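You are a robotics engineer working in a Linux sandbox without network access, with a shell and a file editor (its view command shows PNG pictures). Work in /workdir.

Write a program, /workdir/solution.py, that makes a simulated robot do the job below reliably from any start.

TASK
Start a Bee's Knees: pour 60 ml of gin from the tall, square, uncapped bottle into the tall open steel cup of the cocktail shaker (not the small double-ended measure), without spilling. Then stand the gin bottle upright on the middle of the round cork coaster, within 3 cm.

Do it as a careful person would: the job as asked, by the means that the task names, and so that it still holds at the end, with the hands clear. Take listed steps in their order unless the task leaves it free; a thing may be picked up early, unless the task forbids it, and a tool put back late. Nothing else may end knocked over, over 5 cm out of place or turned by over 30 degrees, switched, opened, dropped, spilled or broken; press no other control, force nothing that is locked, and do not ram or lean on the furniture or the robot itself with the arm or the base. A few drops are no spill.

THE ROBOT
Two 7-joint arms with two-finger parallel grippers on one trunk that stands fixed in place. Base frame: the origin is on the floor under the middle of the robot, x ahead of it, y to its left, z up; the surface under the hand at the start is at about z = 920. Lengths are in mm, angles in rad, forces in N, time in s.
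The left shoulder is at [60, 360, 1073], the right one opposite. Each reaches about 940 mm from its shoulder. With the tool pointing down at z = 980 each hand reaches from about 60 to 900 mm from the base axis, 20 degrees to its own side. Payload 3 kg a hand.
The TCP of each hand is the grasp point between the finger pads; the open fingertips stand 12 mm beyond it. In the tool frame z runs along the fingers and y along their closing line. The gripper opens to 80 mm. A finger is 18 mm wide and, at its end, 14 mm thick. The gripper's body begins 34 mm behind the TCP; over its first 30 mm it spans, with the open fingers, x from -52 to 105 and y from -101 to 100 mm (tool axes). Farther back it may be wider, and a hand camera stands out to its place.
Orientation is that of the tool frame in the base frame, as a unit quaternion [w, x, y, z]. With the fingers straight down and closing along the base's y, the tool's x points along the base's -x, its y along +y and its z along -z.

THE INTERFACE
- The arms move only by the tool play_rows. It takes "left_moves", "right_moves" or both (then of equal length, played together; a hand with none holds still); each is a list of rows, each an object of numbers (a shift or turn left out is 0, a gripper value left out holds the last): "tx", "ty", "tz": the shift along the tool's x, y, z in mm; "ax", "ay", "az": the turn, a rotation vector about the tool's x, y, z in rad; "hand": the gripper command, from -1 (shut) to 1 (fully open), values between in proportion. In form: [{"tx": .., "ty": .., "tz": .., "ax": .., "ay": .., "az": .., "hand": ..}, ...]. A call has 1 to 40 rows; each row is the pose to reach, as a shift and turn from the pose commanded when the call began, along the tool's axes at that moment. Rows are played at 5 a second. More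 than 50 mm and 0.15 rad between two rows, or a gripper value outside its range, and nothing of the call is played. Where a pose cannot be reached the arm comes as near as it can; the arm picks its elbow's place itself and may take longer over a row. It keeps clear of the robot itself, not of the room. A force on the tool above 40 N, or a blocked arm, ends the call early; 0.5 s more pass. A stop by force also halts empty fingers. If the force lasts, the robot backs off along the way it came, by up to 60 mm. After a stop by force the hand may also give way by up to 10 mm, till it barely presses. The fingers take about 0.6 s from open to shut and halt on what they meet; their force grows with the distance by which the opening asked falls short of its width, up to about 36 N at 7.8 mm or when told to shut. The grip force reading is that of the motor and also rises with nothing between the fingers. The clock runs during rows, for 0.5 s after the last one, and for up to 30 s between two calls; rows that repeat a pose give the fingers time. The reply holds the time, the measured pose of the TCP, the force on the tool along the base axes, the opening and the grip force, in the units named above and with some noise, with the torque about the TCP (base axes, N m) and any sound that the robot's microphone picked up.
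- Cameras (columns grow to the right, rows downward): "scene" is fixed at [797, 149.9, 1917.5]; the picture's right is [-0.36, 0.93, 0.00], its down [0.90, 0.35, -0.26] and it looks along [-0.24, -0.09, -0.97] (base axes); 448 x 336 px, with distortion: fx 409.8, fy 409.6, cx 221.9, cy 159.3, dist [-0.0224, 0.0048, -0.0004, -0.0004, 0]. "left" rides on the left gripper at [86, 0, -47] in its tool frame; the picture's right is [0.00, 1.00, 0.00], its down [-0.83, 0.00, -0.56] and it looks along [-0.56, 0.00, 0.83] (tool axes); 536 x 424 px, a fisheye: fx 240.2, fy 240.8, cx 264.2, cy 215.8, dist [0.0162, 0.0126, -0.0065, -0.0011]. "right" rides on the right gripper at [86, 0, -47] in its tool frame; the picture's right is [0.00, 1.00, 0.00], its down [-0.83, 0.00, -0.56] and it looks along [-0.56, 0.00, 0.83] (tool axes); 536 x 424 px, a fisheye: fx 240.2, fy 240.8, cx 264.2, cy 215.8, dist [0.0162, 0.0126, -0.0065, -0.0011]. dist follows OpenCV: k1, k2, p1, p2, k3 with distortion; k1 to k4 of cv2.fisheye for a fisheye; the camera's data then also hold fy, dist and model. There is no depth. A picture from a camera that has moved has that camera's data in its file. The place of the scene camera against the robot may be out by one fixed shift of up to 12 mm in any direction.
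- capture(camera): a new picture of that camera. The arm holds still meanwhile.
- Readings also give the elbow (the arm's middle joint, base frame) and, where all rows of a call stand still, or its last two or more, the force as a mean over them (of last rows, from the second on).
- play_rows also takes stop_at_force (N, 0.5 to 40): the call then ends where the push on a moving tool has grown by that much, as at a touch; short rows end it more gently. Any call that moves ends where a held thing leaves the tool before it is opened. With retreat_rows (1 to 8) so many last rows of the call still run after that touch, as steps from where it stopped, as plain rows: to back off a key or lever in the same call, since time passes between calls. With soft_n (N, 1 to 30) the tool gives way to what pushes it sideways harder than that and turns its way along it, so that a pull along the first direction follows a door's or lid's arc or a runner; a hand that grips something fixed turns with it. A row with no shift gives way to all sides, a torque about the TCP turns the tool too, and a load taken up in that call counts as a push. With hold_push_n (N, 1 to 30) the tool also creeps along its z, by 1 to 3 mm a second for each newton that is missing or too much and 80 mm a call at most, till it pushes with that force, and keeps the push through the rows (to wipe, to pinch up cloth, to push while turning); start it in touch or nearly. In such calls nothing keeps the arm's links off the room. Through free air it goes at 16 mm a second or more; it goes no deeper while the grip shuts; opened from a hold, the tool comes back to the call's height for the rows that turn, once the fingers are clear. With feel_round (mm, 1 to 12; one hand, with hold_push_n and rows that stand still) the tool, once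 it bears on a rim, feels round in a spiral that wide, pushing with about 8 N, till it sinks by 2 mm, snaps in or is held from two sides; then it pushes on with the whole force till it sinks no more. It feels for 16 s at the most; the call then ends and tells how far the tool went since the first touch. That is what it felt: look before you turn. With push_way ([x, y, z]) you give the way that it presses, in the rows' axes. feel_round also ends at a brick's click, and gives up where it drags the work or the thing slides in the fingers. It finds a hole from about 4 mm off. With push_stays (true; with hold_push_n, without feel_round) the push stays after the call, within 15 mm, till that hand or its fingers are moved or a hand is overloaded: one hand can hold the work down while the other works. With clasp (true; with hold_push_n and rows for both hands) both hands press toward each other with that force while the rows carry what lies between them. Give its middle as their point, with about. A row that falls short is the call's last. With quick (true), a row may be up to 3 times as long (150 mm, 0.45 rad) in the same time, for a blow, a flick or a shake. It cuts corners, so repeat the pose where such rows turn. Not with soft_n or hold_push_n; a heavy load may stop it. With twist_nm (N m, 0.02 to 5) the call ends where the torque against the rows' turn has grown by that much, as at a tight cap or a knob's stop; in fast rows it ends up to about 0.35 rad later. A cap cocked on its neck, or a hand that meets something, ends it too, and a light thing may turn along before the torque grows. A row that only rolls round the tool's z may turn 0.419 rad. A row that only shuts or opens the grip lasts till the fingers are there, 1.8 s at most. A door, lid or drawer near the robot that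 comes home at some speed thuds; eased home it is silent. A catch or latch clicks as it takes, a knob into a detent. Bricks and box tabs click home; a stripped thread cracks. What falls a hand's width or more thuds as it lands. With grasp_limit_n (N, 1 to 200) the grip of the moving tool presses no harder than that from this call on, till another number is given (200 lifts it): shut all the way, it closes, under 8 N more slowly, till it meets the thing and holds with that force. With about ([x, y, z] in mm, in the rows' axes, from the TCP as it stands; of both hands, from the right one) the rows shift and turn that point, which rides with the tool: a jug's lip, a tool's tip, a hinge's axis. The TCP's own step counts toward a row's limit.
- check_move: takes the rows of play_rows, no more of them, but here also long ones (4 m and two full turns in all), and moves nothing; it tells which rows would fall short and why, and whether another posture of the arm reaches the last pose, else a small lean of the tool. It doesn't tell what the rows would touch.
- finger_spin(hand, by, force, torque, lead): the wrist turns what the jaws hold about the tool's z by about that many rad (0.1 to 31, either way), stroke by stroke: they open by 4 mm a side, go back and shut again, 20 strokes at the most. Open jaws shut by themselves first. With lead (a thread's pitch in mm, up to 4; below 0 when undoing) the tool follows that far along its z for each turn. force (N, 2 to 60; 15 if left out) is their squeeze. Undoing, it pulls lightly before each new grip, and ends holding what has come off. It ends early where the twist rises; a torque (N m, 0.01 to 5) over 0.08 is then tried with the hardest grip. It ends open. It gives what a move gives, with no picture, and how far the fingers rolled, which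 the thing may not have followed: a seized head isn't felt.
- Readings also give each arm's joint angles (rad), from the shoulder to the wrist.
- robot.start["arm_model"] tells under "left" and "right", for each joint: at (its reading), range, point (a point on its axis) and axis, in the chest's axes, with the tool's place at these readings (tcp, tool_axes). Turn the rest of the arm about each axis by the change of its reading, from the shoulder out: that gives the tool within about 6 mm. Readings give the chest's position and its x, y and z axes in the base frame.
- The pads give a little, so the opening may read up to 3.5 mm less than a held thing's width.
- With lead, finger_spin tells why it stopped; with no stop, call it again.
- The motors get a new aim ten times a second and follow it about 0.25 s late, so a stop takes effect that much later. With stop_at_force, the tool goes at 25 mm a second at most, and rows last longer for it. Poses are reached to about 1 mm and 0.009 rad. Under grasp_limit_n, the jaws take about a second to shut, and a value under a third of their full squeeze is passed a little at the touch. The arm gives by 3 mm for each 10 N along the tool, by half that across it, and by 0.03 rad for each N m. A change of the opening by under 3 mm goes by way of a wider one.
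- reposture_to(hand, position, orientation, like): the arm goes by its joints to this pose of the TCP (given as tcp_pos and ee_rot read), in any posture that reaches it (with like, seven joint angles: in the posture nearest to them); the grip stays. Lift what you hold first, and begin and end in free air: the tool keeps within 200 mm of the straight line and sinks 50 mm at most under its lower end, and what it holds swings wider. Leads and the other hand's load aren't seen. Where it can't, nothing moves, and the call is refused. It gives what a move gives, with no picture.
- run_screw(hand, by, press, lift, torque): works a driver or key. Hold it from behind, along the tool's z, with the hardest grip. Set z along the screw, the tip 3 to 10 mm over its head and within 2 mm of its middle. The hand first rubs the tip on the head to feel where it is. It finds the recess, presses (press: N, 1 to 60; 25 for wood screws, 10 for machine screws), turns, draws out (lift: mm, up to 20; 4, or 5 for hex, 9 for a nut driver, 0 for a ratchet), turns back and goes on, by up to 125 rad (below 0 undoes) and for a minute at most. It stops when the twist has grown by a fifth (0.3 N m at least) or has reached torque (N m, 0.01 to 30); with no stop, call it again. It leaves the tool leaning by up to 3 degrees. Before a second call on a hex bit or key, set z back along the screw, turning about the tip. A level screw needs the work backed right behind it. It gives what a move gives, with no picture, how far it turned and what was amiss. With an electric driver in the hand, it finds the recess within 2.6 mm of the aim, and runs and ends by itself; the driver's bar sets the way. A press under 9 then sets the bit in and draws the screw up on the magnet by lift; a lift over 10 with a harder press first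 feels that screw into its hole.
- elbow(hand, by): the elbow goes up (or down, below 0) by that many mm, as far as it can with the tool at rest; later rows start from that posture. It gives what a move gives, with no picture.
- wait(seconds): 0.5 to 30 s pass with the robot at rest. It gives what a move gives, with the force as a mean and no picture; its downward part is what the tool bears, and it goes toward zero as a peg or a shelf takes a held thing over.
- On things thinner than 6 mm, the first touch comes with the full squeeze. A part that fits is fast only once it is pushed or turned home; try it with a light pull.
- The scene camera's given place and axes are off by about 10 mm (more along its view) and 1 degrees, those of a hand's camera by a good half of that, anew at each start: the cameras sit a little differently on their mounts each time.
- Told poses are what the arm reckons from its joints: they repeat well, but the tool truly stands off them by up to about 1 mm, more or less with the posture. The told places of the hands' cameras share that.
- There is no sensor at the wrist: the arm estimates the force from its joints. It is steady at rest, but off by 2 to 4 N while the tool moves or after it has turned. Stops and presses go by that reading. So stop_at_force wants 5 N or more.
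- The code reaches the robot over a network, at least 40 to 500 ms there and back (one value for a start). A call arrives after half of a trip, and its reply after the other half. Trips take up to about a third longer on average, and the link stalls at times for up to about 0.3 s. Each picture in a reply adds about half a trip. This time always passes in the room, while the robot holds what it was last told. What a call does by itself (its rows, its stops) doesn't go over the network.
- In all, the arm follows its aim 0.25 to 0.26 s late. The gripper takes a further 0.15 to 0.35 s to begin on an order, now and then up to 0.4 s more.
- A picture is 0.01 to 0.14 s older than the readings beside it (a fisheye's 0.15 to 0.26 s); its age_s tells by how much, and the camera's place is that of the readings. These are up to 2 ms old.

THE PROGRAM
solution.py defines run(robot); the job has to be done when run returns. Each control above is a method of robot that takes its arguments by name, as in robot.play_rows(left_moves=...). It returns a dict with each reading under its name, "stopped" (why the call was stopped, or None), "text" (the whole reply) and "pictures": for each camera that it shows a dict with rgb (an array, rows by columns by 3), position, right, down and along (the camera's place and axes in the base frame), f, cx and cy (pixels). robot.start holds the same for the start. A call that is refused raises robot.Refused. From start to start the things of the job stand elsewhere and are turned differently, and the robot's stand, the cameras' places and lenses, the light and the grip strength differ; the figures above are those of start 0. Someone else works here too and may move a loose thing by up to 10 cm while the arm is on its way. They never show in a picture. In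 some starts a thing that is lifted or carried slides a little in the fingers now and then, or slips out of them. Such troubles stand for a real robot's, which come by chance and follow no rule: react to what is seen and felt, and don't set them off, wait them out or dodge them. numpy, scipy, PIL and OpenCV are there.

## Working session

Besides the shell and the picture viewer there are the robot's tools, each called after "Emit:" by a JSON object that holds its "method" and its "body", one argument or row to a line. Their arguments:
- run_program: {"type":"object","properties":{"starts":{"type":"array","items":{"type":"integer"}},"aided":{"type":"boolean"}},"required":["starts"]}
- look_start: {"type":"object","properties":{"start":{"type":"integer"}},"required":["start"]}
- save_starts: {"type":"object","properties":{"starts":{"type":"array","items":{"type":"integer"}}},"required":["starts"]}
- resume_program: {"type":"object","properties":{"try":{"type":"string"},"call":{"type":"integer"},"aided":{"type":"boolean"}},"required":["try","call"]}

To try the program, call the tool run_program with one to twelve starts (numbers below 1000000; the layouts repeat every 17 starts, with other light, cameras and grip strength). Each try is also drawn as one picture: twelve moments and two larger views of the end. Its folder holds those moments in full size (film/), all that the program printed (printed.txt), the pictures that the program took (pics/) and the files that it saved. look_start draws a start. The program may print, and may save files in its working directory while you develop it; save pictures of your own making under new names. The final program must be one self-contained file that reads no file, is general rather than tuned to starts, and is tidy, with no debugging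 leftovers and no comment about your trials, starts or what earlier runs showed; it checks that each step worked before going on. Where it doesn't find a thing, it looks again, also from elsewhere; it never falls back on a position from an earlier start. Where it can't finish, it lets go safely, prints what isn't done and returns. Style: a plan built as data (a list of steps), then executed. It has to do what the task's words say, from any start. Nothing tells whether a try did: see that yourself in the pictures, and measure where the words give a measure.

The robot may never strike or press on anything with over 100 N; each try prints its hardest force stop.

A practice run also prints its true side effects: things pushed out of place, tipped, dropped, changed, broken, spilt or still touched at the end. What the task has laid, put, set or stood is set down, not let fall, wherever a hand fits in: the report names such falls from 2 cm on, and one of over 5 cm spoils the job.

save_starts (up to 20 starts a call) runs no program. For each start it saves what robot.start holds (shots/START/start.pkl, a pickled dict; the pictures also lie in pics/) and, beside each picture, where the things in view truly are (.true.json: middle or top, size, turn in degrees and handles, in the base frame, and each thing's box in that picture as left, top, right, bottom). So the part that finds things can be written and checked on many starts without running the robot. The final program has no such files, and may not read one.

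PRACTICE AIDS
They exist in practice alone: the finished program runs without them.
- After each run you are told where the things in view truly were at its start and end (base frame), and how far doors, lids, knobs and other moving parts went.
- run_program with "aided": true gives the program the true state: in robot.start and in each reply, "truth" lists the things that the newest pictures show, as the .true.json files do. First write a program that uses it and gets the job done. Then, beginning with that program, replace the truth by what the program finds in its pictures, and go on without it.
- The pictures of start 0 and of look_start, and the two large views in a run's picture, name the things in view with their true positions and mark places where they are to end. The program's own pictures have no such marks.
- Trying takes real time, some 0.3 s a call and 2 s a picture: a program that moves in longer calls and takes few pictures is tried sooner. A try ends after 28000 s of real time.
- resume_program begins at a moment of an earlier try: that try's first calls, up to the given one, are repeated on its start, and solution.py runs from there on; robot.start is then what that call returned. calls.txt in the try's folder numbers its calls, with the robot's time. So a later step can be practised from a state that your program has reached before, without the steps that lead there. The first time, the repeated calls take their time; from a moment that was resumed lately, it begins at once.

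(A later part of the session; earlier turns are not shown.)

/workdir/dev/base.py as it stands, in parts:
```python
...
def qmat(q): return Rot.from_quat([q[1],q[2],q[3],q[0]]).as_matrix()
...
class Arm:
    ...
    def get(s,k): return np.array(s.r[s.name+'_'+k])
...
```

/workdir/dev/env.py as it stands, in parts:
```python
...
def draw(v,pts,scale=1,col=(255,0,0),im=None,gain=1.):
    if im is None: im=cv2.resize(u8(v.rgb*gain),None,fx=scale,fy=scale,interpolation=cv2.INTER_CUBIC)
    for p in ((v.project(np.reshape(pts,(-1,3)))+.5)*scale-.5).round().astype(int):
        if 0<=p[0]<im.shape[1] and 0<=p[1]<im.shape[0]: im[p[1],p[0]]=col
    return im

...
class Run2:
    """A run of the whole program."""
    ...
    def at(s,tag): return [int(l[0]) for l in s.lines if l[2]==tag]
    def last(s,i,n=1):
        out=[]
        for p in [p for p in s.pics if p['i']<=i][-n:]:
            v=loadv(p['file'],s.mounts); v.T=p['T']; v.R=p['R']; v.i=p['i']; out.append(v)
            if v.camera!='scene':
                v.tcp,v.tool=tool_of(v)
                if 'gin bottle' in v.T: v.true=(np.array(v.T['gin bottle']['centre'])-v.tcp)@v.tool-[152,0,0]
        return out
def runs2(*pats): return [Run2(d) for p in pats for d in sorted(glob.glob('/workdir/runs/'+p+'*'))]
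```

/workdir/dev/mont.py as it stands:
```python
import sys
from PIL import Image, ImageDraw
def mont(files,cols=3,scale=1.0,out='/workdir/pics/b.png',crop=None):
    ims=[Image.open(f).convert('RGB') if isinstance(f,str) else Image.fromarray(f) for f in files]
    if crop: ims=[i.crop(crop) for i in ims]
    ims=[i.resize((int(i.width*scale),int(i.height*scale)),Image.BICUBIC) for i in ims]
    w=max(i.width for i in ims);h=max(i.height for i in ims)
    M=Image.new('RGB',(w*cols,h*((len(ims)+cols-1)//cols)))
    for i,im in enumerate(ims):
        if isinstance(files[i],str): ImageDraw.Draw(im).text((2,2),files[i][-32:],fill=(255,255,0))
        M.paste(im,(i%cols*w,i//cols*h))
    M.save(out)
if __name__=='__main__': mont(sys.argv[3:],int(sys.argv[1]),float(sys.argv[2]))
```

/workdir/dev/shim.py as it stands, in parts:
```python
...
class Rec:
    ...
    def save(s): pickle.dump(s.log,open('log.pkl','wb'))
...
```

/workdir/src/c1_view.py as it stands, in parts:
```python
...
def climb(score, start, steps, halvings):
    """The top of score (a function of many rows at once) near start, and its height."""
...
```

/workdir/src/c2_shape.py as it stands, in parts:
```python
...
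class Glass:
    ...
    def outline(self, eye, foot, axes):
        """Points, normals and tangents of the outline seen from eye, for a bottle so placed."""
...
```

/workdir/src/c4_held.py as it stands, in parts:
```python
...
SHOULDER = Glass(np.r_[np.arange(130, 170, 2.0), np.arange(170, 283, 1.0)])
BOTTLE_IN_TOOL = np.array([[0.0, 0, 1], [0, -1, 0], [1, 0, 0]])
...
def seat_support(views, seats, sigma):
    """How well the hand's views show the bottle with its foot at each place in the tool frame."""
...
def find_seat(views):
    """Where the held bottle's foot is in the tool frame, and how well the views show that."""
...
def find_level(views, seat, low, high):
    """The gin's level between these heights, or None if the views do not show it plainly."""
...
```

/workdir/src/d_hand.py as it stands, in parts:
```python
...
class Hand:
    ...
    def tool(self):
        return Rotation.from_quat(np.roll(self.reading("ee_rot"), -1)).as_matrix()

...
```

```bash
cd /workdir/dev; sed -n 130,160p ../src/c1_view.py; for s in 51 61; do echo == $s; cut -c1-150 ../runs/015_start$s/notes.txt; done
```

```text
    def edges(self, sigma):
        """The picture's edge field, spread over sigma pixels."""
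        if sigma not in self._edges:
            field = edge_field(blur(self.tones, 0.6)) * self.open[..., None]
            self._edges[sigma] = blur(field, sigma) * max(1, sigma / 1.2) ** 0.7
        return self._edges[sigma]

    def support(self, points, tangents, sigma):
        """How well the picture shows an edge along each tangent, from -1 to 1."""
        pixels = self.project(points)
        du, dv = np.moveaxis(self.project(points + tangents) - pixels, -1, 0)
        field = lookup(self.edges(sigma), pixels)
        return ((field[..., 0] * (dv * dv - du * du) - field[..., 1] * 2 * du * dv)
                / (du * du + dv * dv + 1e-9))


def counter_matches(views):
    """Spots of the counter's pattern that two views share, as (view, view, ray, ray)."""
    step, half, search = 2.5, 14, 11
    grid = counter_grid(step)
    plans = []
    for view in views:
        pixels = view.project(grid)
        plan = np.log(lookup(blur(view.rgb.mean(2), 0.6), pixels) + 10)
        plan = blur(plan, 1.2) - blur(plan, 6)
        offset = view.position - grid
        usable = lookup(view.open, pixels) * (offset[..., 2] > 0.55 * norm(offset))
        plans.append((plan / np.sqrt(blur(plan ** 2, 6) + 1e-3),
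                      ndimage.minimum_filter(usable, 2 * half + 9) > 0.5))
    reach = half + search
== 51
38 57s BAR [807.2  172.2    0.51] [653. 225.] [713.5 -38.5] 25 err [-0.8  0.2 -0.7]
38 57s SPIN left [-84.    42.72] inf
45 89s SEE 3 [ 1. -1.  0.] 0.23
48 96s SEE 1 [ 1.  -1.5  0. ] 0.14
51 101s SEE 1 [ 0.5 -1.5  0. ] 0.19
51 101s REFINED [807.6  171.8    0.53] err [-0.4 -0.2  0.3]
53 108s NECK 31.1
99 180s BAR [807.8  171.8    1.28] [653.5 224.5] [713.5 -38.5] 19 err [-0.2 -0.2  0.4]
99 180s TAKE right 73.43 [ 1.82 11.56]
99 180s REFUSED [-0.46 -0.22 -0.19  1.16  0.25  2.19 -1.46] [ 0.17 -0.05 -0.45  1.38  0.89  1.75 -0.48]
107 203s SEE 3 [-0.5  0.   0. ] 0.27
110 212s SEE 1 [-0.5 -1.   0. ] 0.29
113 219s SEE 1 [0.5 0.5 0. ] 0.29
113 219s REFINED [807.8 171.8   1.3] err [-0.2 -0.2  1.4]
119 230s SEAT [-160.7   -0.1    8.5] 0.3 74.9 21.1 true [-161.13    0.25    8.25]
120 232s TOUCH 0.3
126 240s SEAT [-139.6   -0.2    8. ] 0.28 74.9 21.0 true [-139.8    -0.28    6.88]
127 245s POUR AT 72.0 -1.0 0.38 [ 0.79  1.1  -0.62  0.85  2.31  0.96  1.27]
132 248s AGAIN shaker's cup [1. 0.] 0.33
134 251s SEAT [-146.9    0.2    8.4] 0.29 74.9 20.6 true [-147.29   -0.58    7.06]
144 271s SEAT [-147.     0.2    8.6] 0.24 74.9 21.0 true [-150.8     0.22    7.21]
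144 271s READ 182.1 0.18 0.07
144 271s LEVEL 183.0 0.0 0 79.2
144 271s RIM [ 1.5 -0.5] 0.57
155 287s SEAT [-156.8    0.9    7.9] 0.15 74.9 20.7 true [-158.1    -0.58    7.09]
157 293s TOUCH 1.1
163 303s SEAT [-140.2    0.3    7.5] 0.29 74.9 21.6 true [-140.88   -0.08    6.26]
173 314s SEAT [-140.3    0.2    7.6] 0.28 74.9 20.9 true [-140.7    -0.24    6.33]
173 314s READ 183.0 0.19 0.05
173 314s LEVEL 185.8 -13.3 [83.43  6.  ] 79.8
173 314s RIM [ 1.5 -0.5] 0.57
184 330s SEAT [-145.9    1.4    6.8] 0.15 74.9 21.0 true [-150.4    -0.36    6.71]
184 330s READ 175.3 0.17 0.05
184 330s LEVEL 178.1 23.28 [84.2  6. ] 80.09
184 330s RIM [ 2. -1.] 0.57
195 347s SEAT [-151.2    1.     7.3] 0.24 74.9 20.9 true [-151.9     0.49    6.57]
197 353s TOUCH 1.5
203 363s SEAT [-139.7    0.3    9.7] 0.29 74.9 20.8 true [-140.55   -0.4     9.07]
213 375s SEAT [-139.8    0.1    9.8] 0.3 74.9 21.2 true [-140.5    -0.58    8.54]
213 375s READ 172.2 0.27 0.06
213 375s LEVEL 173.9 43.23 [83.91  6.  ] 80.27
213 375s RIM [ 1.5 -0.5] 0.56
224 391s SEAT [-140.9    0.5    9.7] 0.28 74.9 21.2 true [-141.59   -0.12    8.47]
224 391s READ 170.1 0.27 0.09
224 391s LEVEL 171.7 53.68 [83.55  6.  ] 80.4
224 391s RIM [ 1.5 -0.5] 0.56
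235 407s SEAT [-141.2    0.4    9.8] 0.28 74.9 20.7 true [-142.41   -0.04    8.4 ]
235 407s READ 166.4 0.28 0.09
235 407s LEVEL 167.8 72.2 [83.61  4.  ] 79.3
241 415s AGAIN coaster [-0.5  0. ] 0.67
243 418s SEAT [-150.1    0.1   10.1] 0.31 74.9 20.9 true [-150.37   -0.06    8.95]
248 428s AGAIN coaster [ 0.5 -0.5] 0.55
249 432s TOUCH 6.3
250 433s TOUCH 6.0
260 449s SEE 3 [ 0.  -5.5  0. ] 0.24
260 449s INSPECT [-0.99 -0.7 ] 0.32
260 449s Done: 72 ml poured, and the bottle stands 1 mm from the coaster's middle.
== 61
38 67s BAR [517.4 -23.    1.3] [975.5 239.5] [ 746.5 -188.5] 20 err [-0.6  1.  -1.4]
38 67s SPIN left [-108.     33.44] 13.74
45 100s SEE 3 [0.5 0.  0. ] 0.19
48 107s SEE 1 [0.  0.5 0. ] 0.15
51 112s SEE 1 [0.5 0.5 0. ] 0.19
51 112s REFINED [517.8  -22.4    1.31] err [-0.2  1.6 -1.2]
53 119s NECK 31.0
99 204s BAR [519.4  -22.     0.38] [972.5 238.5] [ 746.5 -188.5] 18 err [-0.6  1.   0.9]
99 204s TAKE left 291.88 [ 2.7  12.22]
110 237s SEE 3 [-1.  2.  0.] 0.18
113 246s SEE 1 [-0.5  0.   0. ] 0.25
116 254s SEE 1 [-0.5 -1.   0. ] 0.25
116 254s REFINED [519.  -21.8   0.4] err [-1.   1.2  1.7]
122 266s SEAT [-140.2    0.7   11. ] 0.28 75.1 27.2 true [-139.87   -0.21   10.66]
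123 270s POUR AT -36.0 -1.0 1.76 [-0.41  0.98  1.08  1.27  2.31  0.21 -0.01]
128 275s AGAIN shaker's cup [5.5 1.5] 0.23
130 279s SEAT [-143.7    0.5   11.6] 0.34 74.9 26.7 true [-143.6    -1.04   10.25]
140 300s SEAT [-143.6    0.4   11.6] 0.32 74.9 26.8 true [-143.69   -1.23   10.21]
140 300s READ 184.7 0.22 0.05
140 300s LEVEL 186.1 0.0 0 79.2
140 300s RIM [-1.5 -3.5] 0.29
151 320s SEAT [-143.7    0.5   11.7] 0.32 74.9 26.5 true [-143.5    -0.81   10.57]
151 320s READ 176.9 0.23 0.06
151 320s LEVEL 178.2 37.53 [83.43  6.  ] 79.13
151 320s RIM [ 0.5 -6.5] 0.32
162 339s SEAT [-151.9    0.7   12.1] 0.25 74.9 26.8 true [-152.18   -0.58   10.69]
162 339s READ 176.5 0.19 0.04
162 339s LEVEL 178.1 38.0 [82.59  6.  ] 79.73
162 339s RIM [ 1. -2.] 0.42
173 358s SEAT [-152.4    0.3   12. ] 0.3 74.9 26.3 true [-152.33   -1.14   10.33]
173 358s READ 171.6 0.22 0.08
173 358s LEVEL 173.1 61.75 [83.18  6.  ] 79.22
180 369s AGAIN coaster [1.  0.5] 0.59
182 373s SEAT [-168.1    0.4   12.7] 0.24 74.6 25.7 true [-167.1    -0.87   10.81]
187 384s AGAIN coaster [0.5 0. ] 0.29
188 390s TOUCH 0.2
198 408s SEE 3 [-1.  9.  0.] 0.22
198 408s Could not see that it stands there: the bottle is no longer where it stood.
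236 472s BAR [ 744.8  -178.8     0.28] [974.  239.5] [ 745.5 -188. ] 20 err [-0.2  1.2 -1.7]
236 472s Done: 62 ml poured, and the bottle stands 9 mm from the coaster's middle.
```

```bash
cd /workdir/dev; cat > t1.py <<'E'
from env import *
r=Run2('015_start51')
for i in (145,146,174,175,185,186,214,215,225,226):
    n,kw,R=r.log[i]; print(i,n,R['right_width'],R['right_grip_force'],R['right_ft_torque'],np.degrees(np.arccos(qmat(R['right_ee_rot'])[2,0])).round(2),[t for t in R.get('truth') or [] if t['name']=='gin bottle'],list(R['pictures']))
print(r.log[226][2]['text'])
for r in runs2('009','010','011','012','014','015'):
    print(r.name)
    L=[l for l in r.lines if l[2]=='LEVEL']
    for i,(n,kw,R) in enumerate(r.log):
        for h in ('left','right'):
            m=kw.get(h+'_moves')
            if m and list(m[0])==['az']:
                P=r.log[i-1][2]; nx=[l for l in L if int(l[0])>i]
                S=[l for l in r.lines if l[2]=='SEAT' and int(l[0])<i][-1]; S2=[l for l in r.lines if l[2]=='SEAT' and int(l[0])>i][:1]
                print('  ',i,'F%.0f'%P[h+'_grip_force'],'w',P[h+'_width'],R[h+'_width'],'g',S[3].split('true')[1].strip()[1:7],S2 and S2[0][3].split('true')[1].strip()[1:7],nx and nx[0][3].strip())
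E
python t1.py
```

```text
145 reposture_to 76.3 21.5 [0.2, 0.86, -0.16] 75.32 [{'name': 'gin bottle', 'centre': [811.0, 173.0, 1106.0], 'size': [76.0, 76.0, 304.0], 'yaw': 71.0, 'tilt': 71, 'foot_top_z': [1021.0, 1191.0]}] []
146 play_rows 76.3 20.6 [0.08, 0.83, 0.1] 71.32 [{'name': 'gin bottle', 'centre': [811.0, 173.0, 1105.0], 'size': [76.0, 76.0, 304.0], 'yaw': 71.0, 'tilt': 67, 'foot_top_z': [1011.0, 1199.0]}] []
174 reposture_to 75.2 20.7 [-0.03, 0.57, -0.2] 75.32 [{'name': 'gin bottle', 'centre': [808.0, 173.0, 1108.0], 'size': [76.0, 76.0, 304.0], 'yaw': 72.0, 'tilt': 74, 'foot_top_z': [1029.0, 1188.0]}] []
175 play_rows 75.9 21.2 [-0.23, 0.72, -0.35] 70.82 [{'name': 'gin bottle', 'centre': [812.0, 172.0, 1107.0], 'size': [76.0, 76.0, 304.0], 'yaw': 72.0, 'tilt': 67, 'foot_top_z': [1013.0, 1202.0]}] []
185 reposture_to 75.2 20.9 [-0.04, 0.75, -0.2] 75.31 [{'name': 'gin bottle', 'centre': [810.0, 173.0, 1106.0], 'size': [76.0, 76.0, 304.0], 'yaw': 72.0, 'tilt': 74, 'foot_top_z': [1028.0, 1185.0]}] []
186 play_rows 75.2 20.7 [-0.28, 0.72, -0.4] 71.11 [{'name': 'gin bottle', 'centre': [810.0, 174.0, 1107.0], 'size': [76.0, 76.0, 304.0], 'yaw': 72.0, 'tilt': 70, 'foot_top_z': [1019.0, 1195.0]}] []
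214 reposture_to 75.2 21.5 [0.01, 0.58, 0.16] 75.55 [{'name': 'gin bottle', 'centre': [805.0, 174.0, 1108.0], 'size': [76.0, 76.0, 304.0], 'yaw': 72.0, 'tilt': 75, 'foot_top_z': [1031.0, 1185.0]}] []
215 play_rows 75.2 21.0 [-0.02, 0.57, 0.01] 71.19 [{'name': 'gin bottle', 'centre': [805.0, 175.0, 1110.0], 'size': [76.0, 76.0, 304.0], 'yaw': 72.0, 'tilt': 70, 'foot_top_z': [1023.0, 1197.0]}] []
225 reposture_to 75.2 20.7 [0.04, 0.47, 0.09] 75.55 [{'name': 'gin bottle', 'centre': [806.0, 174.0, 1109.0], 'size': [76.0, 76.0, 304.0], 'yaw': 72.0, 'tilt': 75, 'foot_top_z': [1031.0, 1186.0]}] []
226 play_rows 75.2 20.9 [0.12, 0.43, 0.1] 71.61 [{'name': 'gin bottle', 'centre': [805.0, 174.0, 1109.0], 'size': [76.0, 76.0, 304.0], 'yaw': 72.0, 'tilt': 71, 'foot_top_z': [1022.0, 1195.0]}] []
time: 397.5
left_tcp_pos: [369.8, 547.7, 1493.0]
left_ee_rot: [0.109, 0.46, 0.88, -0.052]
left_force: [3.0, 1.7, 1.8]
left_ft_torque: [-0.39, 0.53, -0.41]
left_width: 80.1
left_grip_force: 0.1
left_joint angles: [-0.405, -0.23, -0.227, 1.168, 0.232, 2.18, -1.456]
left_elbow: [57.9, 378.9, 1399.0]
right_tcp_pos: [811.4, 162.9, 1105.1]
right_ee_rot: [-0.002, 0.221, 0.671, 0.708]
right_force: [-0.6, -1.9, -13.0]
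right_ft_torque: [0.12, 0.43, 0.1]
right_width: 75.2
right_grip_force: 20.9
right_joint angles: [0.752, 1.059, -0.511, 0.871, 2.239, 0.932, -0.019]
right_elbow: [315.1, -176.9, 1164.9]
right joints allow a turn about the tool's z of: [2.094, -3.84]
chest position: [0.2, 0.1, 1073.1]
chest axes: [[1.0, 0.0, -0.0004], [0.0, 1.0, -0.0001], [0.0004, 0.0001, 1.0]]Traceback (most recent call last):
  File "/workdir/dev/t1.py", line 6, in <module>
    for r in runs2('009','010','011','012','014','015'):
             ~~~~~^^^^^^^^^^^^^^^^^^^^^^^^^^^^^^^^^^^^^
  File "/workdir/dev/env.py", line 77, in runs2
    def runs2(*pats): return [Run2(d) for p in pats for d in sorted(glob.glob('/workdir/runs/'+p+'*'))]
                              ~~~~^^^
  File "/workdir/dev/env.py", line 60, in __init__
    s.mounts,s.spots,s.clutter=pickle.load(open(s.dir+'/cal.pkl','rb'))
                                           ~~~~^^^^^^^^^^^^^^^^^^^^^^^
FileNotFoundError: [Errno 2] No such file or directory: '/workdir/runs/009_start34/cal.pkl'
```

```bash
cd /workdir/dev; cat > t1.py <<'E'
from env import *
for r in runs2('010','011','012','014','015'):
    print(r.name)
    L=[l for l in r.lines if l[2]=='LEVEL']
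    for i,(n,kw,R) in enumerate(r.log):
        for h in ('left','right'):
            m=kw.get(h+'_moves')
            if m and list(m[0])==['az']:
                P=r.log[i-1][2]; nx=[l for l in L if int(l[0])>i]
                tl=lambda R:([t.get('tilt') for t in R.get('truth') or [] if t['name']=='gin bottle'],round(np.degrees(np.arccos(qmat(R[h+'_ee_rot'])[2,0])),1).item())
                S=[l for l in r.lines if l[2]=='SEAT' and int(l[0])<i][-1]; S2=[l for l in r.lines if l[2]=='SEAT' and int(l[0])>i][:1]
                g=lambda S: S[3].split('true')[1].strip()[1:7] if 'true' in S[3] else S[3][:8]
                print('  ',i,'F%.0f'%P[h+'_grip_force'],'w',P[h+'_width'],R[h+'_width'],tl(P),tl(R),'g',g(S),S2 and g(S2[0]),nx and nx[0][3].strip())
E
python t1.py; for d in ../runs/00[5689]*; do echo $d $(ls $d/pics/*.png | wc -l); done
```

```text
010_start39
011_start39
   79 F35 w 75.0 75.0 ([75], 75.4) ([71], 71.4) g -140.  -140.1 174.7 tilt 83.57 onset 80.99
   90 F34 w 75.0 75.0 ([75], 75.5) ([72], 71.8) g -140.1 -140.5 172.6 tilt 82.85 onset 81.23
   101 F34 w 75.0 75.0 ([75], 75.4) ([71], 71.5) g -140.5 -141.1 170.6 tilt 82.92 onset 81.16
012_start39
   150 F34 w 75.0 75.0 ([75], 75.4) ([71], 71.2) g -140.1 -140.6 174.9 tilt 83.57 onset 80.52
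   161 F34 w 75.0 75.0 ([75], 75.6) ([72], 72.5) g -140.6 -141.  173.9 tilt 82.19 onset 80.78
   172 F34 w 75.0 75.0 ([75], 75.6) ([72], 72.1) g -141.  -141.  172.1 tilt 82.32 onset 80.54
014_start51
014_start63
   76 F37 w 74.9 74.9 ([75], 75.4) ([72], 71.6) g -140.3 -140.9 177.4 42.28 [83.43  6.  ] 78.93
   87 F38 w 74.9 74.9 ([75], 75.4) ([72], 72.0) g -140.9 -140.8 173.7 59.85 [82.24  6.  ] 78.61
015_start38
   77 F28 w 74.8 75.1 ([75], 75.3) ([71], 71.6) g -147.9 -152.5 177.7 39.9 [83.43  6.  ] 79.03
   88 F27 w 74.8 74.8 ([75], 75.4) ([72], 72.2) g -152.5 -152.2 175.6 49.88 [82.42  6.  ] 79.32
   99 F27 w 75.1 75.1 ([74], 75.2) ([71], 72.0) g -152.2 -163.6 173.1 61.75 [82.53  5.  ] 79.04
015_start40
   77 F24 w 75.1 75.1 ([75], 75.7) ([70], 71.7) g -140.2 -147.4 181.4 18.05 [83.43  6.  ] 79.8
   88 F24 w 75.1 75.1 ([74], 75.4) ([71], 71.4) g -147.4 -148.6 174.3 51.78 [83.73  6.  ] 79.43
   99 F24 w 75.1 75.1 ([75], 75.5) ([71], 72.1) g -148.6 -149.6 172.8 58.9 [82.8  4. ] 79.47
015_start51
   146 F22 w 76.3 76.3 ([71], 75.3) ([67], 71.3) g -150.8 -158.1 185.8 -13.3 [83.43  6.  ] 79.8
   175 F21 w 75.2 75.9 ([74], 75.3) ([67], 70.8) g -140.7 -150.4 178.1 23.28 [84.2  6. ] 80.09
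   186 F21 w 75.2 75.2 ([74], 75.3) ([70], 71.1) g -150.4 -151.9 173.9 43.23 [83.91  6.  ] 80.27
   215 F22 w 75.2 75.2 ([75], 75.6) ([70], 71.2) g -140.5 -141.5 171.7 53.68 [83.55  6.  ] 80.4
   226 F21 w 75.2 75.2 ([75], 75.6) ([71], 71.6) g -141.5 -142.4 167.8 72.2 [83.61  4.  ] 79.3
015_start52
   82 F30 w 74.9 74.9 ([75], 75.6) ([71], 71.5) g -139.1 -139.8 178.0 36.58 [83.43  6.  ] 79.17
   93 F30 w 74.9 74.9 ([76], 75.7) ([72], 71.9) g -139.8 -139.8 174.3 54.15 [82.66  6.  ] 79.07
   104 F30 w 74.9 74.9 ([75], 75.7) ([72], 72.2) g -139.8 -139.1 172.3 63.65 [82.56  3.  ] 78.6
015_start53
   138 F43 w 74.8 74.8 ([75], 75.6) ([71], 71.4) g -140.5 -140.5 179.0 38.0 [83.43  6.  ] 79.11
   149 F43 w 74.8 74.8 ([75], 75.6) ([72], 72.1) g -140.5 -141.2 175.7 53.68 [82.56  6.  ] 79.07
   160 F43 w 74.8 74.8 ([75], 75.5) ([72], 72.0) g -141.2 -140.7 173.6 63.65 [82.28  4.  ] 78.68
015_start59
015_start61
   142 F27 w 74.9 74.9 ([75], 75.6) ([71], 71.7) g -143.6 -143.5 178.2 37.53 [83.43  6.  ] 79.13
   153 F27 w 75.1 75.1 ([74], 75.4) ([70], 71.8) g -143.5 -152.1 178.1 38.0 [82.59  6.  ] 79.73
   164 F26 w 74.9 74.9 ([75], 75.6) ([71], 71.7) g -152.1 -152.3 173.1 61.75 [83.18  6.  ] 79.22
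015_start64
   77 F22 w 75.1 75.1 ([75], 75.3) ([71], 71.6) g -140.4 -141.5 179.3 23.28 [83.43  6.  ] 79.8
   88 F22 w 75.1 75.1 ([74], 75.3) ([71], 71.4) g -141.5 -143.  173.9 48.93 [83.62  6.  ] 79.67
   99 F22 w 75.1 75.1 ([74], 75.3) ([71], 71.8) g -143.  -143.8 171.5 60.33 [82.93  5.  ] 79.47
015_start66
   140 F33 w 75.2 75.2 ([75], 75.4) ([71], 71.6) g -140.5 -140.2 173.9 42.28 [83.43  6.  ] 78.93
   151 F33 w 75.2 75.2 ([75], 75.3) ([72], 72.2) g -140.2 -140.1 170.9 56.53 [82.24  6.  ] 78.83
   166 F33 w 75.2 75.2 ([75], 75.4) ([72], 72.1) g -140.1 -140.4 170.5 58.43 [82.33  2.  ] 79.26
015_start67
   451 F44 w 74.9 74.9 ([75], 75.4) ([71], 71.5) g -147.6 -148.  177.8 42.75 [83.43  6.  ] 78.91
   462 F44 w 74.9 74.9 ([75], 75.5) ([72], 72.4) g -148.  -150.  175.1 55.58 [82.2  6. ] 78.88
   473 F44 w 74.9 74.5 ([75], 75.3) ([72], 72.1) g -150.  -156.1 173.4 63.65 [82.09  3.  ] 78.37
../runs/005_start17 12
../runs/005_start18 12
../runs/005_start19 12
../runs/005_start20 12
../runs/005_start21 12
../runs/005_start23 12
../runs/005_start25 12
../runs/005_start27 12
../runs/006_start11 18
../runs/006_start14 22
../runs/006_start5 22
../runs/006_start7 10
../runs/008_start35 46
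../runs/009_start34 12
../runs/009_start36 18
../runs/009_start37 18
../runs/009_start38 34
../runs/009_start39 46
../runs/009_start40 30
../runs/009_start41 28
../runs/009_start42 12
../runs/009_start43 46
../runs/009_start44 12
../runs/009_start45 18
../runs/009_start46 19
```

```bash
cd /workdir/dev; cat > t2.py <<'E'
from env import *
import env
env.print=lambda *a:0
D=[]
for r in runs2('011','012','014','015'):
    print(r.name)
    for i in r.at('SEAT'):
        V=r.last(i,3)
        if len(V)<3 or any(v.camera=='scene' for v in V) or len({v.camera for v in V})>1: continue
        tl=[np.degrees(np.arccos(min(1,v.tool[2,0]))) for v in V]
        if abs(tl[0]-30)>3: continue
        for v in V: v.fingers_in_the_way=False
        seat,s=find_seat(V)
        per=[climb(partial(seat_support,[v],sigma=1.0),max((seat+[d,0,0] for d in np.arange(-9,9.1,1)),key=lambda p:seat_support([v],p[None],1.5)[0]),(.4,.4,.4),2) for v in V]
        print(' ',i,'joint',seat,'%.2f'%s,'per',np.array([p[0][0] for p in per])-seat[0],np.array([p[1] for p in per]),'y',np.array([p[0][1] for p in per]),'true',np.array([v.true[0] for v in V])-seat[0],'w',[v.R[v.camera+'_width'] for v in V],'lev %.1f'%(find_level(V,seat,160,195) or 0),np.array([find_level([v],seat,160,195) or 0 for v in V]))
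E
python t2.py
```

```text
011_start39
  77 joint [-139.6    0.3   11. ] 0.20 per [ 0.   0.2 -0.1] [0.21 0.19 0.22] y [0.3 0.3 0.2] true [-0.06 -0.21  0.15] w [75.0, 75.0, 75.0] lev 186.7 [186.6 186.7 186.7]
  88 joint [-139.7    0.4   11.1] 0.22 per [ 0.1  0.  -0.2] [0.24 0.22 0.23] y [0.5 0.3 0.4] true [-0.6  -0.71 -0.05] w [75.0, 75.0, 75.0] lev 178.2 [178.2 178.2 178.2]
  99 joint [-139.9    0.4   11.1] 0.23 per [ 0.1 -0.1 -0.1] [0.25 0.22 0.23] y [0.5 0.4 0.3] true [ 0.37 -0.1  -0.24] w [75.0, 75.0, 75.0] lev 174.6 [174.6 174.6 174.5]
  110 joint [-139.9    0.4   11.2] 0.22 per [ 0.1  0.  -0.1] [0.23 0.22 0.23] y [0.6 0.4 0.4] true [ 0.21  0.23 -0.69] w [75.0, 75.0, 75.0] lev 172.0 [172.5 172.  171.9]
012_start39
  82 joint [-134.1    0.6    9.5] 0.21 per [ 0.   0.  -0.2] [0.22 0.19 0.23] y [0.6 0.7 0.5] true [-0.74 -0.53  0.27] w [75.0, 75.0, 75.0] lev 186.2 [186.1 186.1 186.3]
  96 joint [-147.8   -0.2    7.4] 0.17 per [0.3 0.  0.2] [0.19 0.16 0.19] y [-0.1 -0.2  0.1] true [ 0.09 -0.08 -0.19] w [75.0, 75.0, 75.0] lev 187.4 [187.7 187.4 187.2]
  110 joint [-153.3    0.     8.1] 0.21 per [-0.3  0.   0.1] [0.22 0.19 0.21] y [-0.1  0.   0.1] true [-0.01 -0.16  0.41] w [75.0, 75.0, 75.0] lev 187.0 [187.1 186.9 186.9]
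  124 joint [-161.    -0.3    9.8] 0.24 per [-0.1  0.2 -0.2] [0.26 0.22 0.23] y [-0.3 -0.3 -0.3] true [ 0.66  0.3  -0.04] w [75.0, 75.0, 75.0] lev 187.3 [187.6 187.3 187.2]
  138 joint [-139.4    0.     9.5] 0.20 per [0.  0.1 0.1] [0.21 0.17 0.23] y [-0.1  0.3  0.1] true [-0.45 -0.34 -1.03] w [75.0, 75.0, 75.0] lev 186.1 [186.  186.1 186.1]
  148 joint [-139.8    0.     9.4] 0.20 per [-0.2  0.7  0.1] [0.21 0.17 0.25] y [-0.2  0.5  0.1] true [-0.54 -0.49 -0.28] w [75.0, 75.0, 75.0] lev 186.4 [186.6 186.4 186.4]
  159 joint [-140.     0.3    9.5] 0.22 per [-0.3  0.8  0. ] [0.23 0.18 0.26] y [0.1 0.8 0.2] true [ 0.01 -0.43 -0.38] w [75.0, 75.0, 75.0] lev 177.8 [178.  177.8 177.7]
  170 joint [-140.     0.4    9.6] 0.22 per [-0.3  0.3  0. ] [0.23 0.18 0.26] y [0.2 0.6 0.3] true [-0.07 -0.27 -0.55] w [75.0, 75.0, 75.0] lev 175.4 [175.6 175.4 175.2]
  181 joint [-140.3    0.4    9.5] 0.22 per [ 0.  -0.1  0.1] [0.23 0.19 0.26] y [0.3 0.6 0.3] true [ 0.3   0.15 -0.33] w [75.0, 75.0, 75.0] lev 173.1 [173.1 173.  173.2]
014_start51
014_start63
  74 joint [-139.2    0.6    8.2] 0.24 per [0.2 0.  0. ] [0.21 0.25 0.26] y [0.4 0.6 0.6] true [-1.31 -1.15 -0.57] w [74.9, 74.9, 74.9] lev 186.3 [186.5 186.3 186.2]
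  85 joint [-139.1    0.5    8.2] 0.24 per [0.  0.  0.1] [0.22 0.25 0.25] y [0.5 0.5 0.5] true [-1.16 -0.91 -1.27] w [74.9, 74.9, 74.9] lev 177.4 [177.2 177.4 177.4]
  96 joint [-139.1    0.5    8.2] 0.23 per [0.2 0.  0. ] [0.22 0.25 0.24] y [0.5 0.5 0.5] true [-1.08 -1.28 -1.39] w [74.9, 74.9, 74.9] lev 173.7 [172.6 173.8 173.8]
015_start38
  75 joint [-147.7    0.4   10.4] 0.28 per [ 0.1 -0.1 -0.3] [0.28 0.29 0.28] y [0.3 0.4 0.5] true [-0.25  0.29  0.27] w [74.8, 74.8, 74.8] lev 186.1 [186.  186.1 186.3]
  86 joint [-151.7    0.3   10.5] 0.26 per [ 0.2 -0.2 -0.3] [0.27 0.29 0.26] y [0.1 0.3 0.5] true [ 0.67 -0.31 -0.35] w [74.8, 74.8, 74.8] lev 177.7 [177.9 177.7 177.6]
  97 joint [-152.2    0.3   10.5] 0.27 per [ 0.1 -0.1 -0.2] [0.28 0.29 0.28] y [0.2 0.3 0.5] true [-0.03 -0.14  0.12] w [74.8, 74.8, 74.8] lev 175.6 [181.  177.3 175.6]
  108 joint [-157.9    0.    10.8] 0.19 per [-0.1 -5.4 -5.8] [0.3  0.25 0.21] y [-0.1  0.2  0.4] true [-0.64 -5.06 -5.41] w [75.1, 74.8, 74.8] lev 168.0 [173.5 168.2 167.9]
  681 joint [-146.6    0.7   10.6] 0.26 per [-0.3  0.1 -0.1] [0.26 0.27 0.28] y [0.9 0.8 0.5] true [-0.08 -0.05 -0.03] w [74.8, 74.8, 74.8] lev 173.1 [173.3 173.1 173.1]
015_start40
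  75 joint [-139.1   -0.1   11.2] 0.30 per [ 0.1 -0.2  0. ] [0.29 0.3  0.33] y [-0.1  0.  -0.1] true [-1.26 -1.19 -1.11] w [74.9, 74.9, 74.9] lev 185.2 [185.5 185.1 185. ]
  86 joint [-146.5    0.4   11.8] 0.24 per [ 1.2 -0.2 -0.5] [0.23 0.28 0.27] y [0.  0.3 0.2] true [-0.08 -1.07 -0.48] w [75.1, 74.9, 74.9] lev 181.4 [182.2 181.  180.9]
  97 joint [-147.7    0.3   11.8] 0.27 per [ 0.   0.1 -0.1] [0.25 0.29 0.28] y [0.4 0.3 0.2] true [-0.68 -0.24 -0.41] w [74.9, 74.9, 74.9] lev 174.3 [174.9 174.3 174.1]
  108 joint [-148.8    0.2   11.8] 0.27 per [-0.4  0.  -0.5] [0.25 0.3  0.27] y [0.5 0.3 0.1] true [-0.45 -0.33 -0.31] w [75.1, 74.9, 74.9] lev 172.8 [173.3 172.5 172.7]
015_start51
  144 joint [-147.     0.2    8.6] 0.24 per [-0.1 -3.3 -3.4] [0.31 0.32 0.3 ] y [0.2 0.3 0.2] true [-0.05 -2.88 -3.49] w [74.9, 74.9, 74.9] lev 183.0 [185.8 183.  182.8]
  155 joint [-156.8    0.9    7.9] 0.15 per [ 3.9  3.  -0.7] [0.17 0.21 0.31] y [1.7 2.  0.3] true [ 1.7   1.81 -0.55] w [76.3, 75.9, 74.9] lev 0.0 [  0.  188.6 185.8]
  173 joint [-140.3    0.2    7.6] 0.28 per [0.1 0.1 0.1] [0.27 0.28 0.29] y [0.2 0.1 0.2] true [-0.07  0.35 -0.26] w [74.9, 74.9, 74.9] lev 185.8 [185.7 185.7 185.9]
  184 joint [-145.9    1.4    6.8] 0.15 per [-0.3 -1.5 -4.9] [0.17 0.21 0.3 ] y [1.8 2.5 0.4] true [-1.82 -2.81 -4.3 ] w [75.9, 75.9, 74.9] lev 178.1 [178.1 177.7 175.5]
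  195 joint [-151.2    1.     7.3] 0.24 per [ 0.   0.  -1.1] [0.26 0.27 0.31] y [1.1 1.1 0.4] true [-0.28 -0.52 -0.9 ] w [75.2, 75.2, 74.9] lev 173.6 [173.8 173.7 173.3]
  213 joint [-139.8    0.1    9.8] 0.30 per [-0.3  0.   0.1] [0.29 0.31 0.3 ] y [0.2 0.1 0.1] true [ 0.06  0.1  -0.17] w [74.9, 74.9, 74.9] lev 173.9 [174.  174.1 173.5]
  224 joint [-140.9    0.5    9.7] 0.28 per [-0.1  0.4  0. ] [0.28 0.3  0.3 ] y [0.7 0.4 0.3] true [ 0.2   0.46 -0.38] w [75.2, 74.9, 74.9] lev 171.7 [171.7 171.8 171.4]
  235 joint [-141.2    0.4    9.8] 0.28 per [ 0.  -0.2 -0.8] [0.28 0.31 0.31] y [0.7 0.5 0.3] true [-0.09 -0.4  -0.85] w [75.2, 75.2, 74.9] lev 167.8 [168.1 167.8 167.6]
015_start52
  80 joint [-138.4    0.3    9.2] 0.29 per [ 0.   0.  -0.1] [0.3  0.29 0.27] y [0.4 0.3 0.3] true [-1.5  -0.62 -0.49] w [74.9, 74.9, 74.9] lev 185.7 [185.7 185.7 185.7]
  91 joint [-138.6    0.1    9.2] 0.28 per [ 0.3  0.  -0.1] [0.3  0.29 0.26] y [0.1 0.1 0.2] true [-1.17 -0.92 -1.1 ] w [74.9, 74.9, 74.9] lev 178.0 [178.  178.  177.9]
  102 joint [-138.6    0.2    9.2] 0.28 per [ 0.   0.  -0.2] [0.29 0.3  0.26] y [0.2 0.2 0.2] true [-1.28 -0.89 -1.21] w [74.9, 74.9, 74.9] lev 174.3 [174.6 174.3 174.2]
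  113 joint [-138.6    0.2    9.3] 0.28 per [ 0.1  0.1 -0.2] [0.3  0.3  0.26] y [0.2 0.2 0.2] true [-0.72 -1.13 -0.3 ] w [74.9, 74.9, 74.9] lev 172.3 [172.5 172.3 172.2]
015_start53
  136 joint [-140.6   -0.3    8.1] 0.28 per [-0.1  0.   0.1] [0.3  0.27 0.28] y [-0.2 -0.3 -0.3] true [0.49 0.04 0.31] w [74.8, 74.8, 74.8] lev 187.0 [187.3 187.1   0. ]
  147 joint [-140.6   -0.4    8. ] 0.25 per [ 0.2  0.1 -0.1] [0.27 0.28 0.28] y [-0.1 -0.2 -0.2] true [0.58 0.3  0.16] w [74.8, 74.8, 74.8] lev 179.0 [180.1 179.2 168.5]
  158 joint [-140.5   -0.2    8.2] 0.27 per [-0.2  0.   0.1] [0.27 0.26 0.28] y [-0.1 -0.2 -0.2] true [-0.05  0.21 -0.3 ] w [74.8, 74.8, 74.8] lev 175.7 [175.7 175.5 166.4]
  169 joint [-140.6   -0.2    8.2] 0.27 per [-0.2  0.   0. ] [0.27 0.27 0.27] y [-0.1 -0.2 -0.2] true [-0.09  0.59  0.03] w [74.8, 74.8, 74.8] lev 173.6 [173.7 173.6 165.6]
015_start59
015_start61
  140 joint [-143.6    0.4   11.6] 0.32 per [-0.3  0.   0.2] [0.31 0.32 0.34] y [0.3 0.4 0.5] true [0.31 0.21 0.38] w [74.9, 74.9, 74.9] lev 186.1 [186.4 186.  186. ]
  151 joint [-143.7    0.5   11.7] 0.32 per [-0.3  0.1  0.1] [0.3  0.33 0.34] y [0.4 0.5 0.5] true [0.77 0.94 0.46] w [74.9, 74.9, 74.9] lev 178.2 [178.1 178.3 178.3]
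  162 joint [-151.9    0.7   12.1] 0.25 per [ 1.7  0.2 -0.3] [0.23 0.28 0.34] y [0.6 0.8 0.3] true [ 1.08  0.71 -0.22] w [75.1, 74.9, 74.9] lev 178.1 [178.5 177.9 177.9]
  173 joint [-152.4    0.3   12. ] 0.30 per [0.  0.2 0. ] [0.27 0.29 0.33] y [0.3 0.3 0.3] true [0.98 0.8  0.5 ] w [74.9, 74.9, 74.9] lev 173.1 [172.9 173.2 173.1]
015_start64
  75 joint [-137.9    0.3    8.4] 0.24 per [ 0.  -0.9 -1.2] [0.26 0.26 0.21] y [0.3 0.4 0.1] true [-2.34 -2.44 -2.24] w [75.1, 75.1, 74.9] lev 184.2 [184.4 184.3 184. ]
  86 joint [-140.3    0.5    8.4] 0.24 per [ 0.   0.1 -0.1] [0.26 0.25 0.22] y [0.5 0.5 0.3] true [-0.86 -0.47 -0.63] w [75.1, 75.1, 74.9] lev 179.3 [179.6 179.3 179.1]
  97 joint [-141.5    0.5    8.5] 0.23 per [0.6 0.5 0.7] [0.26 0.26 0.23] y [0.7 0.6 0.1] true [-0.14 -0.46 -1.06] w [75.1, 75.1, 74.9] lev 173.9 [178.6 174.  173.8]
  108 joint [-142.6    0.6    8.5] 0.24 per [0.4 0.2 0.4] [0.26 0.26 0.24] y [0.9 0.7 0.1] true [-0.56 -0.29 -0.56] w [75.1, 75.1, 74.9] lev 171.5 [171.9 171.5 171.1]
015_start66
  134 joint [-135.     1.9   10. ] 0.29 per [-3.1 -1.9 -1.1] [0.27 0.32 0.3 ] y [1.8 1.9 1.8] true [-5.62 -4.9  -5.36] w [75.2, 75.2, 75.2] lev 182.8 [183.5 182.7 182.3]
  149 joint [-134.8    1.8   10.1] 0.30 per [-2. -2. -2.] [0.29 0.33 0.29] y [1.8 1.8 1.7] true [-5.96 -6.22 -5.37] w [75.2, 75.2, 75.2] lev 173.9 [174.5 173.9 173.4]
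  160 joint [-135.1    1.7   10.2] 0.29 per [-1.7 -2.1 -0.1] [0.27 0.33 0.29] y [1.8 1.8 1.7] true [-5.64 -4.75 -5.02] w [75.2, 75.2, 75.2] lev 170.9 [  0.  170.9 170.5]
  175 joint [-135.     1.7   10.2] 0.29 per [-1.8 -4.1 -1.4] [0.28 0.33 0.28] y [1.8 1.7 1.7] true [-5.56 -5.14 -5.14] w [75.2, 75.2, 75.2] lev 170.5 [171.1 170.4 170. ]
015_start67
  449 joint [-147.     0.3   10.1] 0.24 per [-0.5 -0.2 -0.2] [0.27 0.26 0.25] y [0.  0.3 0.3] true [ 0.18 -0.01 -0.12] w [74.9, 74.9, 74.9] lev 186.8 [186.9 186.8 186.6]
  460 joint [-147.2    0.2   10. ] 0.24 per [-0.4  0.2 -0.4] [0.25 0.26 0.25] y [-0.2  0.3  0.3] true [-0.36  0.6  -0.25] w [74.9, 74.9, 74.9] lev 177.8 [177.9 177.8 177.8]
  471 joint [-150.1    0.4   10.2] 0.26 per [-0.4  0.   0. ] [0.26 0.29 0.25] y [0.3 0.4 0.4] true [0.08 0.38 0.33] w [74.9, 74.9, 74.9] lev 175.1 [180.  174.9 175.3]
  482 joint [-156.3    0.3   10.7] 0.27 per [0.1 0.  0. ] [0.23 0.29 0.3 ] y [0.3 0.4 0.2] true [-0.33  0.1   0.27] w [74.9, 74.9, 74.9] lev 173.4 [  0.  173.4 173.5]
```

```bash
cd /workdir/dev; cat > t3.py <<'E'
from env import *
r=Run2('015_start66'); V=r.last(149,3); print(r.mounts)
ims=[]
for v in V: v.fingers_in_the_way=False
for seat in ([-134.8,1.8,10.1],[-140,1.8,10.1]):
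  for v in V[::2]:
    p,_,_=SHOULDER.outline(v.position,v.tcp+v.tool@seat,v.tool@BOTTLE_IN_TOOL); ims.append(draw(v,p[::2],1.5))
Image.fromarray(np.vstack([np.hstack(ims[:2]),np.hstack(ims[2:])])).save('pics/b.png')
for g in np.arange(130,146):
    print(g,*[np.round(x,3) for x in climb(partial(seat_support,V,sigma=1.0),[-g,1.8,10.],(0,.4,.4),2)])
E
python t3.py; cut -c1-120 ../runs/015_start66/notes.txt
```

```text
{'left': array([-0.  ,  0.  , -0.01,  0.48,  7.28, 14.61]), 'right': array([-0.01,  0.  ,  0.01, -3.51,  2.82,  2.48]), 'scene': array([ 0.  ,  0.01, -0.  , -2.45, -0.65, -1.28])}
38 48s BAR [887.    -9.8    0.44] [ 716.  -221.5] [488.  161.5] 27 err [-1.   0.2  1.3]
38 48s SPIN left [  0.   -13.27] inf
44 76s SEE 3 [ 1.  -1.5  0. ] 0.22
47 82s SEE 1 [ 1. -1.  0.] 0.17
50 86s SEE 1 [ 3. -1.  0.] 0.17
50 86s REFINED [887.4  -11.2    0.44] err [-0.6 -1.2  1. ]
52 92s NECK 31.0
97 153s BAR [887.   -11.2    0.16] [ 716.5 -222. ] [487.5 161.5] 21 err [-2.  -0.2 -0.6]
97 153s TAKE left 9.41 [ 1.49 11.13  1.78 11.63]
104 175s SEE 3 [ 2.5 -1.5  0. ] 0.21
107 183s SEE 1 [ 4.5 -1.5  0. ] 0.25
110 189s SEE 1 [ 3.5 -1.5  0. ] 0.26
110 189s REFINED [889.4  -12.     0.21] err [ 0.4 -1.   2.3]
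116 200s SEAT [-137.9    2.     9.8] 0.25 75.2 33.3 true [-140.17   -0.23    9.54]
117 203s POUR AT 12.0 1.0 0.39 [ 0.75  0.42  0.05  1.8  -1.95  1.13 -0.85]
122 206s AGAIN shaker's cup [0.  0.5] 0.36
124 208s SEAT [-135.4    2.     9.9] 0.29 75.2 33.5 true [-140.39   -0.81    9.79]
134 224s SEAT [-135.     1.9   10. ] 0.29 75.2 33.1 true [-140.51   -0.57    9.62]
134 224s READ 181.2 0.39 0.2
134 224s LEVEL 182.8 0.0 0 79.2
134 224s RIM [ -8.  -23.5] 0.23
138 226s AGAIN shaker's cup [0.5 0.5] 0.34
149 240s SEAT [-134.8    1.8   10.1] 0.3 75.2 33.2 true [-140.2    -0.44    9.81]
149 240s READ 172.5 0.34 0.07
149 240s LEVEL 173.9 42.28 [83.43  6.  ] 78.93
149 240s RIM [ 4. -2.] 0.24
160 254s SEAT [-135.1    1.7   10.2] 0.29 75.2 33.1 true [-140.15   -0.59    9.87]
160 254s READ 169.8 0.28 0.07
160 254s LEVEL 170.9 56.53 [82.24  6.  ] 78.83
160 254s RIM [-59.   54.5] 0.25
164 256s AGAIN shaker's cup [0. 0.] 0.33
175 269s SEAT [-135.     1.7   10.2] 0.29 75.2 33.3 true [-140.49   -0.36    9.97]
175 269s READ 169.2 0.34 0.02
175 269s LEVEL 170.5 58.43 [82.33  2.  ] 79.26
181 277s AGAIN coaster [0. 0.] 0.68
183 278s SEAT [-136.4    1.6   10.2] 0.3 75.2 33.1 true [-139.89    0.48    9.83]
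188 288s AGAIN coaster [ 0. -1.] 0.54
189 291s TOUCH 3.6
190 292s TOUCH 3.5
199 304s SEE 3 [-1.5 -1.5  0. ] 0.28
199 304s INSPECT [ 0.02 -1.18] 0.44
199 304s Done: 58 ml poured, and the bottle stands 1 mm from the coaster's middle.Traceback (most recent call last):
  File "/workdir/dev/t3.py", line 8, in <module>
    Image.fromarray(np.vstack([np.hstack(ims[:2]),np.hstack(ims[2:])])).save('pics/b.png')
    ~~~~~~~~~~~~~~~~~~~~~~~~~~~~~~~~~~~~~~~~~~~~~~~~~~~~~~~~~~~~~~~~~~~~~~~~^^^^^^^^^^^^^^
    fp = builtins.open(filename, "w+b")
FileNotFoundError: [Errno 2] No such file or directory: 'pics/b.png'
```

View /workdir/dev/pics/b.png

```text
The path /workdir/dev/pics/b.png does not exist. Please provide a valid path.
```

```bash
cd /workdir/dev; sed -i "s#'pics/b.png'#'/workdir/pics/b.png'#" t3.py; python t3.py; sed -n 160,263p ../src/c1_view.py
```

```text
{'left': array([-0.  ,  0.  , -0.01,  0.48,  7.28, 14.61]), 'right': array([-0.01,  0.  ,  0.01, -3.51,  2.82,  2.48]), 'scene': array([ 0.  ,  0.01, -0.  , -2.45, -0.65, -1.28])}
130 [-130.     1.8   10.1] 0.272
131 [-131.     1.7   10.1] 0.286
132 [-132.     1.8   10.1] 0.282
133 [-133.     1.7   10.1] 0.293
134 [-134.     1.8   10.1] 0.29
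135 [-135.     1.8   10.2] 0.283
136 [-136.     1.8   10.1] 0.295
137 [-137.     1.7   10.1] 0.297
138 [-138.     1.8   10.1] 0.291
139 [-139.     1.7   10.1] 0.284
140 [-140.     1.8   10. ] 0.274
141 [-141.     1.7   10.1] 0.261
142 [-142.     1.7   10.1] 0.254
143 [-143.     1.7   10.1] 0.256
144 [-144.     1.8   10. ] 0.248
145 [-145.     1.8   10. ] 0.246
    reach = half + search
    spots = list(itertools.product(*(range(reach, size - reach, 18) for size in grid.shape[:2])))
    matches = []
    for (a, (plan_a, usable_a)), (b, (plan_b, usable_b)) in itertools.combinations(
            enumerate(plans), 2):
        pairs = []
        for i, j in spots:
            if not (usable_a[i, j] and usable_b[i, j]):
                continue
            fit = cv2.matchTemplate(plan_b[i - reach:i + reach + 1, j - reach:j + reach + 1],
                                    plan_a[i - half:i + half + 1, j - half:j + half + 1],
                                    cv2.TM_CCOEFF_NORMED)
            peak = lone_peak(fit)
            if peak is not None:
                pairs.append((grid[i, j], grid[i, j] + np.r_[step * (peak - search), 0]))
        if pairs:
            rays = [view.rays(view.project(points))
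                    for view, points in zip((views[a], views[b]), np.swapaxes(pairs, 0, 1))]
            matches += [(a, b, *pair) for pair in zip(*rays)]
    return matches


def lone_peak(fit):
    """The place of a correlation's peak, to a fraction of a cell, if it is high and alone."""
    i, j = np.unravel_index(fit.argmax(), fit.shape)
    if fit[i, j] < 0.6 or not (0 < i < fit.shape[0] - 1 and 0 < j < fit.shape[1] - 1):
        return None
    rest = fit.copy()
    rest[max(i - 3, 0):i + 4, max(j - 3, 0):j + 4] = -1
    if rest.max() > fit[i, j] - 0.15:
        return None
    near = fit[i - 1:i + 2, j - 1:j + 2].astype(float)
    mixed = (near[2, 2] + near[0, 0] - near[0, 2] - near[2, 0]) / 4
    curve = [[np.diff(near[:, 1], 2)[0], mixed], [mixed, np.diff(near[1], 2)[0]]]
    slope = [(near[2, 1] - near[0, 1]) / 2, (near[1, 2] - near[1, 0]) / 2]
    return np.array([i, j]) - np.clip(np.linalg.pinv(curve) @ slope, -1, 1)


def finger_middle(views):
    """The middle between a hand's open fingers in its camera's axes, as told and as seen."""
    lens = View(views[0].camera, {**views[0].picture, "position": np.zeros(3),
                                  **dict(zip(("right", "down", "along"), np.eye(3)))})
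    darkest = np.min([view.tones.mean(2) for view in views], 0)
    points = np.linspace(FINGER_OUTLINE[:-1], FINGER_OUTLINE[1:], 8)[1:-1]
    inward = np.cross(np.diff(FINGER_OUTLINE, axis=0), [1, 0, 0])
    inward /= norm(inward)[:, None]

    def in_camera(points):
        return (np.reshape(points, (-1, 3)) - CAMERA_IN_TOOL) @ CAMERA_AXES_IN_TOOL

    def tone(points, shifts, depth):
        both = in_camera([points, points * [1, -1, 1]])
        return lookup(blur(darkest, 1.5 * depth), lens.project(both - shifts[:, None])).mean(1)

    def contrast(shifts, depth=0.7):
        return (tone(points + depth * inward, shifts, depth)
                - tone(points - depth * inward, shifts, depth))

    shifts = lattice(*[np.arange(-24, 25, 2.0)] * 3)
    shift, height = climb(contrast, shifts[contrast(shifts, 2.0).argmax()], (1, 1, 1), 4)
    if height < 1:
        raise Trouble(f"the {lens.camera} camera does not show its fingers")
    told = in_camera(FINGER_OUTLINE[3] * [1, 0, 1])[0]
    return told, told - shift


def calibrate(views):
    """The cameras' mounts that fit the fingers and the counter's pattern, and its spots."""
    cameras = sorted({view.camera for view in views})
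    matches = counter_matches(views)
    if len(matches) < 40:
        raise Trouble("the cameras could not be calibrated on the counter")
    first, second, first_rays, second_rays = map(np.array, zip(*matches))
    fingers = {index: finger_middle([view for view in views if view.camera == camera])
               for index, camera in enumerate(cameras) if camera != "scene"}
    camera_of = np.array([cameras.index(view.camera) for view in views])
    told_axes = np.array([view.told_axes for view in views])
    told_places = np.array([view.picture["position"] for view in views])
    spread = np.array([0.01, 0.01, 0.01, 5, 5, 5])

    def spots(mounts):
        axes = told_axes @ turn(mounts[camera_of, :3])
        places = told_places + np.einsum("nij,nj->ni", told_axes, mounts[camera_of, 3:])
        for index, rays in ((first, first_rays), (second, second_rays)):
            rays = np.einsum("nij,nj->ni", axes[index], rays)
            yield places[index, :2] + rays[:, :2] * (COUNTER_Z - places[index, 2:]) / rays[:, 2:]

    def misfit(scaled):
        mounts = scaled.reshape(-1, 6) * spread
        misses = [50 * (turn(mounts[index, :3]) @ seen + mounts[index, 3:] - told)
                  for index, (told, seen) in fingers.items()]
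        apart = np.subtract(*spots(mounts))
        apart = np.sign(apart) * tolerance * np.sqrt(np.log1p((apart / tolerance) ** 2))
        return np.r_[apart.ravel(), np.ravel(misses), 0.3 * scaled]

    scaled = np.zeros(6 * len(cameras))
    for tolerance in (8.0, 3.0, 1.0):
        scaled = optimize.least_squares(misfit, scaled, ftol=1e-5).x
    mounts = scaled.reshape(-1, 6) * spread
    here, there = spots(mounts)
    calibrate.res = norm(here - there)  # DEV
    return dict(zip(cameras, mounts)), here[norm(here - there) < 2.5]
```

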